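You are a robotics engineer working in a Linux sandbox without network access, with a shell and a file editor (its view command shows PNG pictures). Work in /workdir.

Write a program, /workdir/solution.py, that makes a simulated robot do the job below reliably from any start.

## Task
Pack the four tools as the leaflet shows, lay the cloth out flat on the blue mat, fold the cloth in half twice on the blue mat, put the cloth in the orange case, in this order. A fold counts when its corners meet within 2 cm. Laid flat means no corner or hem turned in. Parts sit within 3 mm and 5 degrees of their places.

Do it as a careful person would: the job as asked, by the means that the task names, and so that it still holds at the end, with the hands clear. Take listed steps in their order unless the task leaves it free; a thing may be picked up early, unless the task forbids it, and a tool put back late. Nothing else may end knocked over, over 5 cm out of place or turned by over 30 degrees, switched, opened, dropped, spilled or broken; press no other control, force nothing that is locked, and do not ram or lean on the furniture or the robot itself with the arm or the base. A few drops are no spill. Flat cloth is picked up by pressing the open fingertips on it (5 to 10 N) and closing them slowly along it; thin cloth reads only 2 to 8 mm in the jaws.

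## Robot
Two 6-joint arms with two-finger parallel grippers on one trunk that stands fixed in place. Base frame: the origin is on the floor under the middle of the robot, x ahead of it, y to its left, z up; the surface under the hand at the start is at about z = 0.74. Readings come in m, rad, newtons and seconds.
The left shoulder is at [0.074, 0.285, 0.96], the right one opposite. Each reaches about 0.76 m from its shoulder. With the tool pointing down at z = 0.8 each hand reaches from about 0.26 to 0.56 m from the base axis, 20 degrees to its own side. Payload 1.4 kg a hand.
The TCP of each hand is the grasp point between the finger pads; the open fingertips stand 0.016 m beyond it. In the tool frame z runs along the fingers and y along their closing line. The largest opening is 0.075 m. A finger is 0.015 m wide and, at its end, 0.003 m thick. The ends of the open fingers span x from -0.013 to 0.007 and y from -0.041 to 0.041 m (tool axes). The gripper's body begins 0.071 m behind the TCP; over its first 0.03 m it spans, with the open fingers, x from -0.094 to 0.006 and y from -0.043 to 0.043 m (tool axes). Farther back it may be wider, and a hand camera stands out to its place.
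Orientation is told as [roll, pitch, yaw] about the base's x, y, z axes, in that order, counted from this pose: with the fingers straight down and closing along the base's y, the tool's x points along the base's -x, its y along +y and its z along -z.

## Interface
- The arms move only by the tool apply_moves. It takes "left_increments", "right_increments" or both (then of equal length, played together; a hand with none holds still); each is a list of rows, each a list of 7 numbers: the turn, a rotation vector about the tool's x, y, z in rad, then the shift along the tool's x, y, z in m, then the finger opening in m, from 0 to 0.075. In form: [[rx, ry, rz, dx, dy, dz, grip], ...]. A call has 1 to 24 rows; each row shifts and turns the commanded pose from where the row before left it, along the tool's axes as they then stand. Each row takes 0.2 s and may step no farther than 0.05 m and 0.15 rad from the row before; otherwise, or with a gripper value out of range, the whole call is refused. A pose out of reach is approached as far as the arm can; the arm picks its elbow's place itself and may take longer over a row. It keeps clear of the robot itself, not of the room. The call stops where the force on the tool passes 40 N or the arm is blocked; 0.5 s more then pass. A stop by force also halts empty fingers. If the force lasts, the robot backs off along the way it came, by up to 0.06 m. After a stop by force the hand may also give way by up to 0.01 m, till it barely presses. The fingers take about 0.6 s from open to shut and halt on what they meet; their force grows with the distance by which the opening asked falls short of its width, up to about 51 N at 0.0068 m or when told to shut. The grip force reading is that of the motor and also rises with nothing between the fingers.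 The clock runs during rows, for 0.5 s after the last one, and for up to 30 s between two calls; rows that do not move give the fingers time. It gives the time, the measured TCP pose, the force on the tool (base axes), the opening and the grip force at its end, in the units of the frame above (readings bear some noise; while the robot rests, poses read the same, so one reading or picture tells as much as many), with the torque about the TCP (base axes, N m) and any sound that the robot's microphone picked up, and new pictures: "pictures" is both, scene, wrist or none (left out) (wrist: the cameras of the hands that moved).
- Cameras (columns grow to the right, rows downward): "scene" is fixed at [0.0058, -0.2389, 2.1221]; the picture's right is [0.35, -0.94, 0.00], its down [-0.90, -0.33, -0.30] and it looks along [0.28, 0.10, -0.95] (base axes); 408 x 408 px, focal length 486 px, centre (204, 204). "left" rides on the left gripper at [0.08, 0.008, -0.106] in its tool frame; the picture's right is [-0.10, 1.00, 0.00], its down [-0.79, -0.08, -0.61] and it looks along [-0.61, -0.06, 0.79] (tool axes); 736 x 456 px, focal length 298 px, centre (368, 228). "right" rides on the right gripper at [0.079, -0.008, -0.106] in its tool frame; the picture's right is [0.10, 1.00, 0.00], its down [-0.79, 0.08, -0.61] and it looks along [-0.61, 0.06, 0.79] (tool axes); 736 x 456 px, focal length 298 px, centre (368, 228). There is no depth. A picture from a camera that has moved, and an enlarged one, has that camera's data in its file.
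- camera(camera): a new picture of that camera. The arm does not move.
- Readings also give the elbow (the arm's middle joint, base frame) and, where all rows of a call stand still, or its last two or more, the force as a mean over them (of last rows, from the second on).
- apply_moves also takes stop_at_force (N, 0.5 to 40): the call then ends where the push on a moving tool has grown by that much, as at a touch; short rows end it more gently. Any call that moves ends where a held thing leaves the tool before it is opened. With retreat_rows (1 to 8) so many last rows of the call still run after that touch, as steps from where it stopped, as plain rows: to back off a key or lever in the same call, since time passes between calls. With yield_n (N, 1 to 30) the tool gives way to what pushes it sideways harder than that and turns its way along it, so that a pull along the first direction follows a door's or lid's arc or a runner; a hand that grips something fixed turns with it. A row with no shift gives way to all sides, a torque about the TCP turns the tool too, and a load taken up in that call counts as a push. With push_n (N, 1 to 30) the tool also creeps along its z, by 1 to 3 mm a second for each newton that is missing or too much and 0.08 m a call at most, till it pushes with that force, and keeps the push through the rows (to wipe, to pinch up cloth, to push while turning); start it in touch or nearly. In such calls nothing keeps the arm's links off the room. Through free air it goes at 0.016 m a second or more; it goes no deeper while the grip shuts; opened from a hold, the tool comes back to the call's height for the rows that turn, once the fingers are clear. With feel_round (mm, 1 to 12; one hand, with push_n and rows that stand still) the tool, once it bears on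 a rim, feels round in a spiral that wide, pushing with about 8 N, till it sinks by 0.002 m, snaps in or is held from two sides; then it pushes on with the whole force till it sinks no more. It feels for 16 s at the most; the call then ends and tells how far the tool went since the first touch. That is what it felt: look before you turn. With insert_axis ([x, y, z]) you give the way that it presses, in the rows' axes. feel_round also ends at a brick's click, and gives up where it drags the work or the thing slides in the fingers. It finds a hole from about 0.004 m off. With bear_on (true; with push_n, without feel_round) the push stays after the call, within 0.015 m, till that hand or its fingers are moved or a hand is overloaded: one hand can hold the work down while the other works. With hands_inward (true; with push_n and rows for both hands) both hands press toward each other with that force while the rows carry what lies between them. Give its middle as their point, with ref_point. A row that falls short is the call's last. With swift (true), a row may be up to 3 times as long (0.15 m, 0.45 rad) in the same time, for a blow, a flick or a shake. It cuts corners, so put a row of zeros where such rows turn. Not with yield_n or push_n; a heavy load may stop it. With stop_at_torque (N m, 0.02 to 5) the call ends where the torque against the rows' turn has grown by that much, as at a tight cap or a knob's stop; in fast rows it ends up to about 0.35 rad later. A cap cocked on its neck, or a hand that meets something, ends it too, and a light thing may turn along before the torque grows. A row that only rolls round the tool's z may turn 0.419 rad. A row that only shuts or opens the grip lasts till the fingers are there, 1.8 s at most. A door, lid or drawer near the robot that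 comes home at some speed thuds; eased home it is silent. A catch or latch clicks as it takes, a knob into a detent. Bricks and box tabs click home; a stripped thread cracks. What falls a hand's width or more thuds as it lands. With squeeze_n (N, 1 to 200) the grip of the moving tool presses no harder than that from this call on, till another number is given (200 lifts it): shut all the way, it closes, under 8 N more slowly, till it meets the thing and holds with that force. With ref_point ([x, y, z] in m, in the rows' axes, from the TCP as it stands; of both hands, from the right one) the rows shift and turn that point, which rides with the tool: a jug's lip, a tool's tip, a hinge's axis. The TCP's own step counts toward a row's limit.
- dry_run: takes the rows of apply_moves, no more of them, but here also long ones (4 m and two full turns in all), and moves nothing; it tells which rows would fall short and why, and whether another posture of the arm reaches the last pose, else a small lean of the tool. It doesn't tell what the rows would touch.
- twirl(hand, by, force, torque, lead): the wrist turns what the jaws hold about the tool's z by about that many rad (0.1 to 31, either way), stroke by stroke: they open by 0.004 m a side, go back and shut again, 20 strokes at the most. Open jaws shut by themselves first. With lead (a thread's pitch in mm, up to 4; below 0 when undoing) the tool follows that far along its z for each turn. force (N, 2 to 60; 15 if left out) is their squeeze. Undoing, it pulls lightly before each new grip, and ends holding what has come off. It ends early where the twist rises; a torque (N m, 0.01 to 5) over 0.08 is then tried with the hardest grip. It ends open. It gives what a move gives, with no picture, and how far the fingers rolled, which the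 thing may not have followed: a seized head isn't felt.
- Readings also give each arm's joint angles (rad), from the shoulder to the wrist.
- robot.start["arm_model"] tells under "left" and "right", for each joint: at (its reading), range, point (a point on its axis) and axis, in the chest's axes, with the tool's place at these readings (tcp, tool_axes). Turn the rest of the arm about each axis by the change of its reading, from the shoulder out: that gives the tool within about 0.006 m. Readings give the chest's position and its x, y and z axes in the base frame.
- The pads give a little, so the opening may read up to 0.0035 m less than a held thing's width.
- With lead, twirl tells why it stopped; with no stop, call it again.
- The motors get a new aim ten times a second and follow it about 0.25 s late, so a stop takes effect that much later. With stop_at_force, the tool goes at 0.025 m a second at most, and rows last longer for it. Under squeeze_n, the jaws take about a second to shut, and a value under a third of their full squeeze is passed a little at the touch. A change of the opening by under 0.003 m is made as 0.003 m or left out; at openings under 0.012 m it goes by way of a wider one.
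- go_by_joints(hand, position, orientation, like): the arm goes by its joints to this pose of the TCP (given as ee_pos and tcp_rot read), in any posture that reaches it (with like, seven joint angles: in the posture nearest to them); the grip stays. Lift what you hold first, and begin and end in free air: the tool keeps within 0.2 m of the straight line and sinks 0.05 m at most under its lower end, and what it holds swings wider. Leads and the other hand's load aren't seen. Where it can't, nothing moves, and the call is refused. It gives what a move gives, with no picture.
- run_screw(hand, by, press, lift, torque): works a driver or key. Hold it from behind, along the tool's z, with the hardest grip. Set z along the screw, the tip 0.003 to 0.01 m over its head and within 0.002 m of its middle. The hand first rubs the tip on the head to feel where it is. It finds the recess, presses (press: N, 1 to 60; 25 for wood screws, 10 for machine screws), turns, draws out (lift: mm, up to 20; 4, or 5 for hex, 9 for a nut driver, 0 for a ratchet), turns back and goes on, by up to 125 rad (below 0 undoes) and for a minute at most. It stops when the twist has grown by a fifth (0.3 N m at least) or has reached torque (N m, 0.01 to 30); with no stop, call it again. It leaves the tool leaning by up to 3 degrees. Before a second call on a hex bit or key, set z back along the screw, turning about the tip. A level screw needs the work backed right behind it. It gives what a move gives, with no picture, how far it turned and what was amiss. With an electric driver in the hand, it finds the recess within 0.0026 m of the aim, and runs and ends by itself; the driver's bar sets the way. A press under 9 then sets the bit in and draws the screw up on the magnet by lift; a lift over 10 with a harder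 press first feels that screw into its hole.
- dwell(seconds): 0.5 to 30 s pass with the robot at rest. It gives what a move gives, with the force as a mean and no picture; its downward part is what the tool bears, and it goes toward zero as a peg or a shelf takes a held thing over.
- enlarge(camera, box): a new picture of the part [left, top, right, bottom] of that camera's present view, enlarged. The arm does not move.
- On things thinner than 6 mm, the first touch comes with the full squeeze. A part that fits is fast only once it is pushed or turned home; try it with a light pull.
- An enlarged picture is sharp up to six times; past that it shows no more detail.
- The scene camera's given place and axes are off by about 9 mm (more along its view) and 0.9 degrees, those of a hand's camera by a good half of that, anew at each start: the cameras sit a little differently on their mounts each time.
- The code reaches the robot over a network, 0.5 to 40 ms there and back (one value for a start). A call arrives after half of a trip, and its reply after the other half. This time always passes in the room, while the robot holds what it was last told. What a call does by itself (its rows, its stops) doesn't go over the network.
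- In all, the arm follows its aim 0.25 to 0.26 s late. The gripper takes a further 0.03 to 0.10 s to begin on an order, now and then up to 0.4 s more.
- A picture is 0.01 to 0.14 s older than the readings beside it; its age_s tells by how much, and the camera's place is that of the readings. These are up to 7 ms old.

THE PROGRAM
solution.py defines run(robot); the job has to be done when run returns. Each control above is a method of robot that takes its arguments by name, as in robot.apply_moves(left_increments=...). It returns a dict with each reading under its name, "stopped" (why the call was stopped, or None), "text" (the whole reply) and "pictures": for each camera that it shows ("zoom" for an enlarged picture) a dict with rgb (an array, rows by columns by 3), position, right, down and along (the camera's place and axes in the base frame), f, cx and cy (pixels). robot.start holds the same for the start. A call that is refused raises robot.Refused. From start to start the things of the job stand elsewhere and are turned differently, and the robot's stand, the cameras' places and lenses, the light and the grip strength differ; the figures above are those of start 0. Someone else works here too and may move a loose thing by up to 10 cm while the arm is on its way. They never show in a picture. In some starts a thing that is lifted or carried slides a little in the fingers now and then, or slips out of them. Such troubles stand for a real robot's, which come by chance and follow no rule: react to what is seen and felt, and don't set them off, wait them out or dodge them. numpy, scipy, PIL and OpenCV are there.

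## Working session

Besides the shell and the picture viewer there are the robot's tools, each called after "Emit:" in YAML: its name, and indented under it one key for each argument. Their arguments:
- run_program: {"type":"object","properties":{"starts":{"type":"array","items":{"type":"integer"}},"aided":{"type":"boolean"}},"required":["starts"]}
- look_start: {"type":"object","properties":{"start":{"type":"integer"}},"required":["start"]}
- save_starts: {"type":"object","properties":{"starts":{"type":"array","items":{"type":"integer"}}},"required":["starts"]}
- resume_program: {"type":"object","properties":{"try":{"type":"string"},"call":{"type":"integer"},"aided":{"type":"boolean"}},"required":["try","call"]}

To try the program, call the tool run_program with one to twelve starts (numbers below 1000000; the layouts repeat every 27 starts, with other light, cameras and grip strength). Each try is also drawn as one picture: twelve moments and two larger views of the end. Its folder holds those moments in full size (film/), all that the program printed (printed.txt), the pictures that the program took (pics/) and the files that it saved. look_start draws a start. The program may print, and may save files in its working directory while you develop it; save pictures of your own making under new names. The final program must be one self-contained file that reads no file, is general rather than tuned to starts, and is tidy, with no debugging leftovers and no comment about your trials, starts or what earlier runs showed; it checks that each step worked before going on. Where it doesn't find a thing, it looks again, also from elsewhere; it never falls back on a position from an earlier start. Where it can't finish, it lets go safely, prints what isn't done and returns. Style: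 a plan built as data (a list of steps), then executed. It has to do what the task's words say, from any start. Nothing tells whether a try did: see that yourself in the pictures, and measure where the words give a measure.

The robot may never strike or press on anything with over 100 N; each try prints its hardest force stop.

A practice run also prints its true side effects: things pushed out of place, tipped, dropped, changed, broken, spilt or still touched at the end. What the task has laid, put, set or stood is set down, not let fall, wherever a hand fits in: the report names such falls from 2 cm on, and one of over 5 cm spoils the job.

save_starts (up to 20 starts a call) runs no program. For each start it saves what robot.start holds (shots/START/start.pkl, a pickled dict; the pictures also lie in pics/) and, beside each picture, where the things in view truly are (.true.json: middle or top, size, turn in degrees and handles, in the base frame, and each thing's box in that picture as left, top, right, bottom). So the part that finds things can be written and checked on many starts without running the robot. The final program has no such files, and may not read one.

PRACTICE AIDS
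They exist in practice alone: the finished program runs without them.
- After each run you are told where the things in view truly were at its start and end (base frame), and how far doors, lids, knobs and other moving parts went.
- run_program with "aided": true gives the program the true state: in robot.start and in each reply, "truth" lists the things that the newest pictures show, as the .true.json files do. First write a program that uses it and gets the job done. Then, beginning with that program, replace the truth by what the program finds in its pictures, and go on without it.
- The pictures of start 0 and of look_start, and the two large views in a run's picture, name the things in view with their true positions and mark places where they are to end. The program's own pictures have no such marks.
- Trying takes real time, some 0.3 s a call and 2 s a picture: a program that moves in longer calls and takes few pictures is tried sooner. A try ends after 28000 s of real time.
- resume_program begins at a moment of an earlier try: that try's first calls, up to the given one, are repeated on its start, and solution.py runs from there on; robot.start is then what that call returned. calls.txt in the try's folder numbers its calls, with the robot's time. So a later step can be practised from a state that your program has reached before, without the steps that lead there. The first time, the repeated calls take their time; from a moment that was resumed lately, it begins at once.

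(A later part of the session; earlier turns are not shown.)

View /workdir/dev/m1.png

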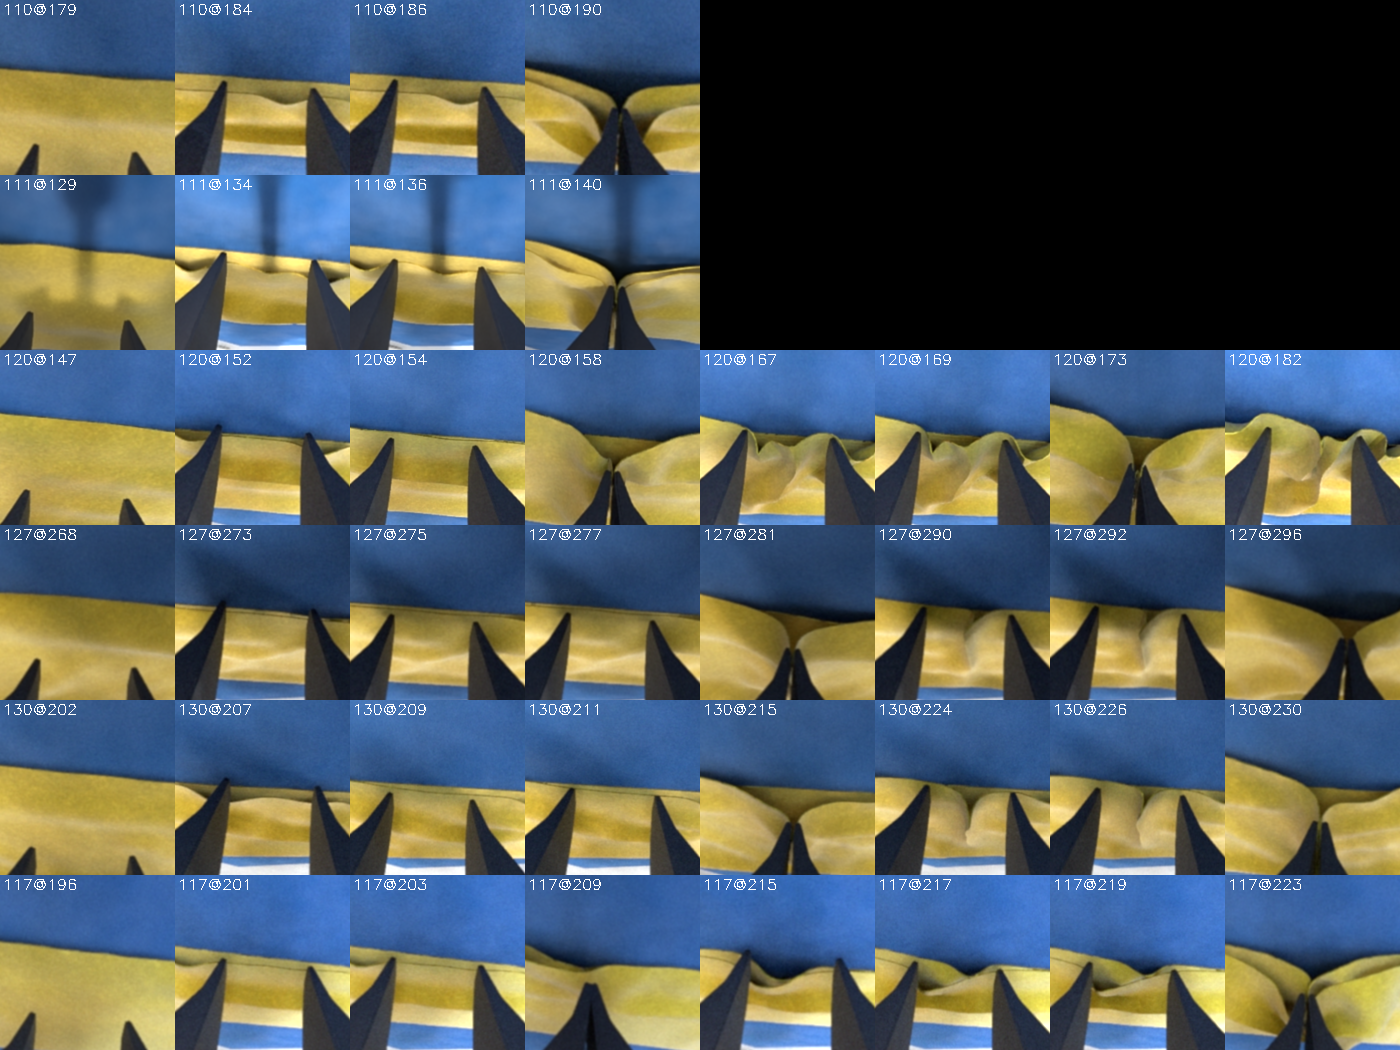

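```bash
cd /workdir/dev; cat src/75_fold.py src/80_plan.py; cat src/60_sheet.py
```

```text
# ------------------------------------------------ folding and stowing the cloth

SLANT, SPINEWARD = along(np.radians([55, -55]))


def check_fold(rig, ahead, breadth):
    """Make sure that the cloth's outline is half a cloth long toward ahead, and of the given breadth."""
    rig.sheet = watch_mat(rig)
    DBG.cloth("once" if breadth > 0.2 else "twice"); DBG.checkpoint(sheet_views=[v.n for v in rig.sheet.views])  #dbg
    lengths, dents, _ = rig.sheet.sides(ahead)
    errors = lengths - [CLOTH / 2, breadth, CLOTH / 2, breadth]
    if errors.min() < -0.04 or errors.max() > 0.025 or dents.max() > 0.02:
        raise Trouble("the fold is not neat")


def fold_once(rig):
    """Lift the cloth by its middle line and lay it down doubled, at a slant that lets both hands get at it again."""
    sides = {"right": rig.sheet.side_middle(AHEAD, 0), "left": rig.sheet.side_middle(AHEAD, 2)}
    take_cloth(rig, rig.sheet, [Pinch(hand, spot + 0.014 * inward, left_of(inward), 2 * inward, play=0.1, leeway=0.0)
                                for hand, (spot, inward) in sides.items()], [(WIDE, FIRM)], exactly=True)
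    DBG.cloth("pinched")  #dbg
    site = site_on_mat(rig, [0.385, 0.02 + rig.mat[1] / 3], (np.abs(left_of(SLANT)) / 2 + SLANT / 4) * CLOTH)
    lay_out(rig, CLOTH / 2 - 0.015, site + (CLOTH / 4 - 0.015) * SLANT, SLANT, left_of(SLANT), slack=-0.004, floor=0.008)
    topple_ridge(rig, SIDE, SLANT)
    check_fold(rig, SLANT, CLOTH)


def edge_seen(view, spot, inward, level=MAT_Z):
    """Where the cloth begins on the line through a spot, by the mean of the places of two open fingers."""
    steps = np.arange(-0.04, 0.06, 0.0005)
    lines = spot + np.multiply.outer([-WIDE / 2, WIDE / 2], left_of(inward))[:, None] + steps[:, None] * inward
    pixels = view.pixels(at(lines, level))
    yellow = view.sample(is_yellowish(view.rgb), pixels) > 0.5
    if yellow[:, 0].any() or not (yellow.any(1) | ~view.free(pixels).all(1)).all():
        raise Trouble("the cloth has been moved")
    return spot + np.where(yellow.any(1), steps[yellow.argmax(1)], 0.01).mean() * inward


def toe_pose(spot, R):
    """The TCP's place when the narrow side of the fingertips stands on the mat at a spot."""
    return at(spot, MAT_Z) - R @ [TOE, 0.0, TIP]


def toe_of(arm):
    return arm.pose[0] + arm.pose[1] @ [TOE, 0.0, TIP]


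def push_upper_layer(rig, R, spot, stroke):
    """Stroke the upper layer back from the doubled cloth's open edge."""
    arm, p = rig.arms["right"], toe_pose(spot, R)
    press_down(rig, {"right": (p, R)}, 5.0)
    start = at(arm.pose[0], p[2])
    rig.go("right", *arm.pressing(start + at(stroke, 0.0), R, 5.0, 2.5 * unit(stroke)), step=0.007, rest=1)
    DBG.log("pushed", np.round((start - p) * 1000), round((arm.pose[0] - start)[:2] @ unit(stroke), 4))  #dbg
    rig.go("right", arm.pose[0] + 0.02 * UP, R, step=0.02)
    DBG.cloth("bared")  #dbg


def take_open_edge(rig, R, edge, inward):
    """Pinch the doubled cloth at its open edge. A pinch takes only the layer that it stands on, so bare the lower one."""
    def gauge(error):
        toe = toe_of(arm)
        inside = (toe[:2] - edge_seen(rig.look("right", learn=False), toe[:2], inward, toe[2] - 0.001)) @ inward
        return error + (inside - foothold - error @ inward) * inward

    arm = rig.arms["right"]
    edge = edge_seen(rig.look("right", learn=False), edge, inward)
    for foothold, stroke in ((0.0035, 0.018), (0.002, 0.012), (0.003, 0.012)):
        push_upper_layer(rig, R, edge + (0.042 - stroke) * inward, stroke * inward)
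        poses = {"right": (toe_pose(edge + foothold * inward, R), R)}
        press_down(rig, poses, FIRM, True, gauge)
        edge = toe_of(arm)[:2] - foothold * inward
        close_on_cloth(rig, poses, {"right": np.zeros(3)}, WIDE, FIRM)
        rig.shift(poses, 0.025 * UP, step=0.02, rest=1)
        view = rig.look("right", learn=False)
        beneath = place((*edge, bearing(inward)), box(np.linspace(0.012, 0.022, 5), np.linspace(-0.015, 0.015, 9), (MAT_Z,)))
        left_behind = view.sample(is_yellowish(view.rgb), view.pixels(beneath)).mean()
        DBG.log("beneath", round(left_behind, 2), arm.opening); DBG.cloth("edge")  #dbg
        if arm.holding and left_behind < 0.9:
            return
        unpinch(rig)
        rig.go("right", toe_pose(edge, R) + 0.03 * UP, R, WIDE)
    raise Trouble("the lower layer could not be pinched")


def fold_again(rig):
    """Lift the doubled cloth by its short middle line and lay it down in four layers."""
    (edge, inward), (crease, back) = rig.sheet.side_middle(SLANT, 3), rig.sheet.side_middle(SLANT, 1)
    poses = plan_pinches(rig, rig.sheet, [
        Pinch("right", edge + 0.014 * inward, left_of(inward), 2 * inward, play=0.1, leeway=0.0, tilt=0.4),
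        Pinch("left", crease + 0.012 * back, left_of(back), 0.5 * back, play=0.1, leeway=0.0)], WIDE, 0.02 * inward, FIRM)
    if poses is None:
        raise Trouble("the hands have no room at the doubled cloth")
    rig.travel({hand: (p + 0.035 * UP, R, WIDE) for hand, (p, R) in poses.items()}, rest=1)
    take_open_edge(rig, poses.pop("right")[1], edge, inward)
    R = poses["left"][1]
    crease = edge_seen(rig.look("left", learn=False), crease, back, MAT_Z + 0.002)
    poses = {"left": (toe_pose(crease + 0.003 * back, R), R)}
    press_down(rig, poses, FIRM, exactly=True)
    close_on_cloth(rig, poses, {"left": np.zeros(3)}, WIDE, FIRM)
    rig.shift(poses, 0.025 * UP, step=0.02)
    DBG.cloth("pinched"); rig.look("right", learn=False); rig.look("left", learn=False)  #dbg
    site = site_on_mat(rig, [max(rig.mat[0] - 0.06, 0.35), 0.02 + 0.7 * rig.mat[1]], CLOTH / 4 + 0.03)
    lay_out(rig, CLOTH / 2 - 0.015, site + (CLOTH / 4 - 0.015) * SPINEWARD, SPINEWARD, left_of(SPINEWARD), slack=-0.004, floor=0.008)
    rig.shift(SIDE, np.zeros(3), grip=0.026, rows=2, rest=1)
    rig.shift(SIDE, 0.07 * UP, step=0.018)
    check_fold(rig, SPINEWARD, CLOTH / 2)


def take_spine(rig, sheet, width=0.034, bank=0.9):
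    """Bank the right hand, push its lower finger along the mat to the folded cloth's spine, and shut it there."""
    def pose(angles, inside, height=0.0):
        R = aim(*parts(angles))
        lower_tip = turned(R, np.array([0.0, 0.0, TIP]) - np.sign(R[..., 2, 1:2]) * [0.0, width / 2 + 0.0035, 0.0])
        return at(spine + inside * inward, MAT_Z + height) - lower_tip + TOE * np.abs(R[..., 2, :1]) * UP, R

    def cost(angles):
        postures = np.array([arm.joints_for(*pose(angles, *where)) for where in ((-0.015, 0.03), (0.012, 0.0))])
        return (norm((angles - wanted) / [0.5, 0.3, 0.5]) ** 2
                + 6 * rig.lack({"right": postures}, width, gap=0.014, slack=0.05).max(0) ** 2)

    arm, (spine, inward) = rig.arms["right"], sheet.side_middle(SPINEWARD, 1)
    wanted = np.array([bearing(-left_of(inward)), 0.0, bank])
    angles = minimise(cost, [wanted], 0.2)
    DBG.log("scoop", np.round(np.degrees(angles - wanted)), round(cost(angles), 2))  #dbg
    rig.travel({"right": (*pose(angles, -0.015, 0.035), width)}, rest=1)
    sheet.trimmed([rig.look("right", learn=False)], 0.85)
    press_down(rig, {"right": pose(angles, -0.012)}, 2.5)
    inside = 0.012
    for _ in range(3):
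        rig.go("right", *arm.pressing(*pose(angles, inside), 2.5, 2.0 * inward), step=0.007, rest=1)
        short = (pose(angles, 0.004)[0] - arm.pose[0])[:2] @ inward
        DBG.log("slid", round(short, 4))  #dbg
        if short < 0.004:
            break
        inside += min(short, 0.012)
    rig.set_grip("right", 0.0, rest=2)
    rig.carry([{"right": (arm.tip + at(0.008 * inward, 0.025), (angles[0], 0, 0.3))}], step=0.02, rest=1)
    if not arm.holding:
        raise Trouble("the folded cloth could not be pinched")
    return inward


def stow_cloth(rig):
    """Draw the folded cloth by its spine over the rim into the case, so low that it trails flat."""
    rig.park("left")
    find_case(rig)
    middle, inward = rig.poses[CASE.name][0][:2], take_spine(rig, rig.sheet)
    rig.look("right", learn=False); DBG.cloth("taken")  #dbg
    arm, way, drag = rig.arms["right"], -left_of(AHEAD), 0.12
    tail, last_tail = arm.tip[:2] + drag * inward, middle + (CLOTH / 4 - 0.01 - drag) * way
    reach = norm(last_tail - tail)
    curve = interpolate.CubicHermiteSpline([0, 1], [tail, last_tail], [-0.7 * reach * inward, 1.3 * reach * way])
    heading, stops = attitude(arm.pose[1])[0] - bearing(-inward), []
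    for share in np.linspace(0, 1, 16)[1:]:
        forward_way = unit(curve(share, 1))
        spot = curve(share) + drag * forward_way
        height = np.interp((spot - middle) @ way, [-0.19, -0.13, -0.03, 0.03, 0.06], [0.04, 0.07, 0.075, 0.045, 0.012])
        stops.append({"right": (at(spot, MAT_Z + height), heading + bearing(forward_way))})
    carry_cloth(rig, stops, step=0.018)
    rig.shift(["right"], np.zeros(3), grip=0.03, rows=2, rest=1)
    rig.shift(["right"], 0.08 * UP, step=0.018)
    DBG.cloth("stowed")  #dbg


def check_case(rig):
    """Make sure that the cloth lies folded on the case's floor and that the tools are still in their pockets."""
    p, R = pose = rig.poses[CASE.name]
    walls = [carried(box((x - half_x, x + half_x), (y - half_y, y + half_y), (0, top - TABLE_Z)), *pose)
             for (x, y), (half_x, half_y), top in CASE_WALLS]
    spots, views = patch_of_table(p[:2] + [0.02, 0.0], 0.11, 0.09), []
    for _ in range(3):
        views.append(rig.survey("right", spots, (0.22, 0.35), upright=2, away_from=[view.p for view in views]))
    sheet = Sheet([view.behind(walls) for view in views], FLOOR_Z + 0.004)
    DBG.log("incase", np.round(np.abs((at(sheet.rim, 0.0) - p) @ R)[:, :2].max(0), 3)); sheet.sides(-left_of(AHEAD))  #dbg
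    if np.abs((at(sheet.rim, 0.0) - p) @ R)[:, :2].max() > 0.11 or not 0.21 < sheet.area < 0.32:
        raise Trouble("the cloth does not lie folded in the case")


# ------------------------------------------------------------------ the plan

# Each step: what it does, how, and how many steps to go back if it fails.
PLAN = [("get to know the mat and the arms", calibrate, 0),
        ("find the leaflet", find_leaflet, 0),
        ("find the case", find_case, 0),
        ("find the tools", find_tools, 0),
        *[("pack the " + tool.name, functools.partial(pack_tool, tool=tool), 0) for tool in TOOLS],
        ("lay the cloth out flat", spread_cloth, 0),
        ("fold the cloth once", fold_once, 1),
        ("fold the cloth again", fold_again, 2),
        ("put the cloth in the case", stow_cloth, 3),
        ("check the case", check_case, 4)]
SETBACKS = 8


def let_go(rig):
    """Set down whatever the hands hold; if they cannot get to the mat, open them where they are."""
    try:
        if rig.arms["right"].load is None:
            put_cloth_down(rig)
    except (Trouble, rig.robot.Refused) as trouble:
        DBG.log("TROUBLE", trouble, where(trouble))  #dbg
        for hand, arm in rig.arms.items():
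            rig.set_grip(hand, max(arm.grip, WIDE), rest=1)


def run(robot):
    rig, index, setbacks = Rig(robot), 0, 0
    rig, index = DBG.begin(rig, robot)  #dbg
    while index < len(PLAN) and setbacks <= SETBACKS:
        name, action, back = PLAN[index]
        try:
            action(rig)
            index += 1
        except (Trouble, robot.Refused) as trouble:
            DBG.log("TROUBLE", trouble, where(trouble)); DBG.cloth("failed")  #dbg
            print("Could not %s: %s." % (name, trouble))
            let_go(rig)
            index, setbacks = index - back, setbacks + 1
    print("Not done: %s." % "; ".join(step[0] for step in PLAN[index:]) if index < len(PLAN) else "All done.")
# ------------------------------------------------------- the cloth's outline

CLOTH = 0.308
AHEAD = np.array([1.0, 0.0])


class Corner:
    """A convex point of the cloth's outline; its flaw is below one if it looks like a free corner."""

    def __init__(self, sheet, index):
        self.index, self.point = index, sheet.rim[index]
        self.stretches = [sheet.stretch(index, way) for way in (1, -1)]
        self.lengths = [norm(stretch[-1] - stretch[0]) for stretch in self.stretches]
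        self.inward = unit(sum(unit(sheet.walk(index, way, 0.03)[-1] - self.point) for way in (1, -1)))
        fits = [self.fitted([sheet.walk(index, way, reach)[3:] for way in (1, -1)]) for reach in (0.045, 0.08)]
        self.flaw, self.angle, self.apex = min(fits, key=lambda fit: fit[0])

    def fitted(self, arms):
        ways = np.array([unit(arm[len(arm) // 2:].mean(0) - arm[:len(arm) // 2].mean(0)) for arm in arms])
        angle = np.arccos(np.clip(ways[0] @ ways[1], -1, 1))
        gaps = [normal @ (arm.mean(0) - self.point) for normal, arm in zip(left_of(ways), arms)]
        apex = self.point + np.linalg.lstsq(left_of(ways), gaps, rcond=0.1)[0]
        bluntness = (self.point - apex) @ self.inward
        flaws = (angle - np.pi / 2) / 0.4, max(bluntness - 0.003, 0) / 0.008, max(0.06 - min(self.lengths), 0) / 0.03
        return np.linalg.norm(flaws), angle, apex


class Sheet:
    """The patch of the table that the cloth covers in all of some views.

    Its area is told as a share of the whole cloth's, and its rim runs anticlockwise.
    """

    CELL, RIM_STEP = 0.0015, 0.002
    ORIGIN, CELLS = np.array([0.15, -0.62]), (920, 420)

    def __init__(self, views, level=MAT_Z + 0.002):
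        rows, columns = np.indices(self.CELLS)
        grid = at(self.ORIGIN + self.CELL * np.dstack([columns, rows]), level)
        cloth, self.bare = np.zeros(self.CELLS, bool), np.zeros(self.CELLS, bool)
        for view in views:
            pixels = view.pixels(grid)
            inside = ((pixels > 1) & (pixels < view.size - 2)).all(-1)
            pixels = pixels[inside]
            free, yellow = view.free(pixels), is_cloth(view.rgb)
            cloth[inside] |= free & (view.sample(yellow, pixels) > 0.5)
            self.bare[inside] |= free & (view.sample(~yellow & ~is_yellowish(view.rgb), pixels) > 0.5)
        found = patches(grown(grown(cloth & ~self.bare, -1), 1), 0.002 / self.CELL ** 2)
        if not found:
            raise Trouble("the cloth is not in view")
        self.views, self.mask = views, ndimage.binary_fill_holes(found[0])
        self.area = self.mask.sum() * (self.CELL / CLOTH) ** 2
        inside, outside = (cv2.distanceTransform(m.astype(np.uint8), cv2.DIST_L2, 5) for m in (self.mask, ~self.mask))
        self.depths = (inside - outside) * self.CELL
        self.hidden = self.spots(grown(self.mask, 3) & grown(~cloth & ~self.bare & ~self.mask, -1))
        rim = ndimage.gaussian_filter1d(outline(self.mask)[0][::-1] * self.CELL + self.ORIGIN, 1.2, 0, mode="wrap")
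        run = np.r_[0, np.cumsum(norm(np.diff(rim, axis=0)))]
        self.rim = np.array([np.interp(np.arange(0, run[-1], self.RIM_STEP), run, x) for x in rim.T]).T
        self.middle = self.spots(self.mask).mean(0)
        DBG.dump("sheet", dict(rim=self.rim, views=[getattr(v, "n", 0) for v in views], hidden=self.hidden))  #dbg

    def spots(self, mask):
        return self.ORIGIN + self.CELL * np.argwhere(mask)[:, ::-1]

    def depth(self, points):
        """How far points lie inside the rim."""
        cells = (np.asarray(points) - self.ORIGIN) / self.CELL
        return ndimage.map_coordinates(self.depths, [cells[..., 1], cells[..., 0]], order=1, mode="nearest")

    def walk(self, index, way, length):
        return self.rim[(index + way * np.arange(int(length / self.RIM_STEP))) % len(self.rim)]

    def stretch(self, index, way):
        """The rim from a point on, for as long as it runs straight."""
        points = self.walk(index, way, 1.25 * CLOTH)
        offsets = points - points[0]
        chords = unit(offsets)
        strays = np.abs(np.tril(left_of(chords) @ offsets.T)).max(1)
        bent = np.flatnonzero(strays > 0.008 + 0.03 * norm(offsets))
        if not len(bent):
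            return points
        last = np.abs(offsets[:bent[0]] @ left_of(chords[bent[0]])).argmax()
        return points[:max(last, bent[0] - 20, 2) + 1]

    def corners(self):
        back, ahead = (unit(np.roll(self.rim, k, 0) - self.rim) for k in (9, -9))
        turn = np.arctan2((left_of(-back) * ahead).sum(1), (-back * ahead).sum(1))
        peaks = (turn == ndimage.maximum_filter1d(turn, 21, mode="wrap")) & (turn > 0.6)
        return [Corner(self, index) for index in np.flatnonzero(peaks)]

    def footing(self, pose, width, reach):
        """The least shift that puts a hand's open fingertips wholly on the cloth, or as much so as may be."""
        ends = carried(box((-0.007, 0.007), (-width / 2 - 0.0015, width / 2 + 0.0015), (TIP,)), *pose)[:, :2]
        shifts = box(*[np.arange(-reach, reach + 1e-6, 0.002)] * 2, (0,))[:, :2]
        depth = self.depth(ends + shifts[:, None]).min(1)
        return shifts[(norm(shifts) + 6 * np.maximum(0.006 - depth, 0)).argmin()]

    def frame(self, ahead=AHEAD):
        """The corners of the least rectangle around the rim, anticlockwise from the near right one, facing ahead."""
        points = cv2.boxPoints(cv2.minAreaRect((self.rim * 1000).astype(np.float32))) / 1000.0
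        offsets = points - points.mean(0)
        return points[np.argsort(wrap(bearing(offsets) - bearing(ahead)))]

    def quad(self, ahead=AHEAD):
        """The rim's outermost points toward the frame's corners."""
        frame = self.frame(ahead)
        outward = unit(frame - np.roll(frame, 1, 0)) + unit(frame - np.roll(frame, -1, 0))
        return self.rim[(self.rim @ outward.T).argmax(0)]

    def square(self, ahead=AHEAD):
        """Where the lines meet that run along the middle parts of the four sides; curled corners do not shift them."""
        frame, lines = self.frame(ahead), []
        for start, end in zip(frame, np.roll(frame, -1, 0)):
            way = unit(end - start)
            run, depth = (self.rim - start) @ way, (self.rim - start) @ left_of(way)
            near = (np.abs(run / norm(end - start) - 0.5) < 0.36) & (depth < 0.04)
            run, depth, weights = run[near], depth[near], None
            for _ in range(3):
                slope, offset = np.polyfit(run, depth, 1, w=weights)
                weights = 1 / (1 + np.maximum(depth - slope * run - offset, 0) / 0.002)
            normal = left_of(way + slope * left_of(way))
            lines.append(np.r_[normal, normal @ (start + offset * left_of(way))])
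        return np.array([np.linalg.solve(pair[:, :2], pair[:, 2]) for pair in np.stack([np.roll(lines, 1, 0), lines], 1)])

    def side_middle(self, ahead, side):
        """The rim's point halfway along the right, far, left or near side (0 to 3), and the way inward from it."""
        start, end = np.roll(self.square(ahead), -side, 0)[:2]
        middle, inward = (start + end) / 2, left_of(unit(end - start))
        return middle - self.depth([middle + 0.01 * inward])[0] * inward + 0.01 * inward, inward

    def sides(self, ahead=AHEAD):
        """The lengths of the quad's right, far, left and near side, and how far the rim caves in and bulges at each."""
        quad = self.quad(ahead)
        depths = self.depth(np.linspace(quad, np.roll(quad, -1, 0), 21, axis=1)[:, 2:-2])
        DBG.log("sides", *[np.round(x * 1000).astype(int) for x in (norm(np.roll(quad, -1, 0) - quad), -depths.min(1), depths.max(1))], round(self.area, 3), np.round(self.middle, 3))  #dbg
        return norm(np.roll(quad, -1, 0) - quad), -depths.min(1), depths.max(1)

    def trimmed(self, views, least):
        """The outline that more views leave, which must keep a least share of its area."""
        sheet = Sheet(self.views + views)
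        DBG.log("trimmed", round(sheet.area / self.area, 3))  #dbg
        if sheet.area < least * self.area:
            raise Trouble("the cloth has been moved")
        return sheet
```

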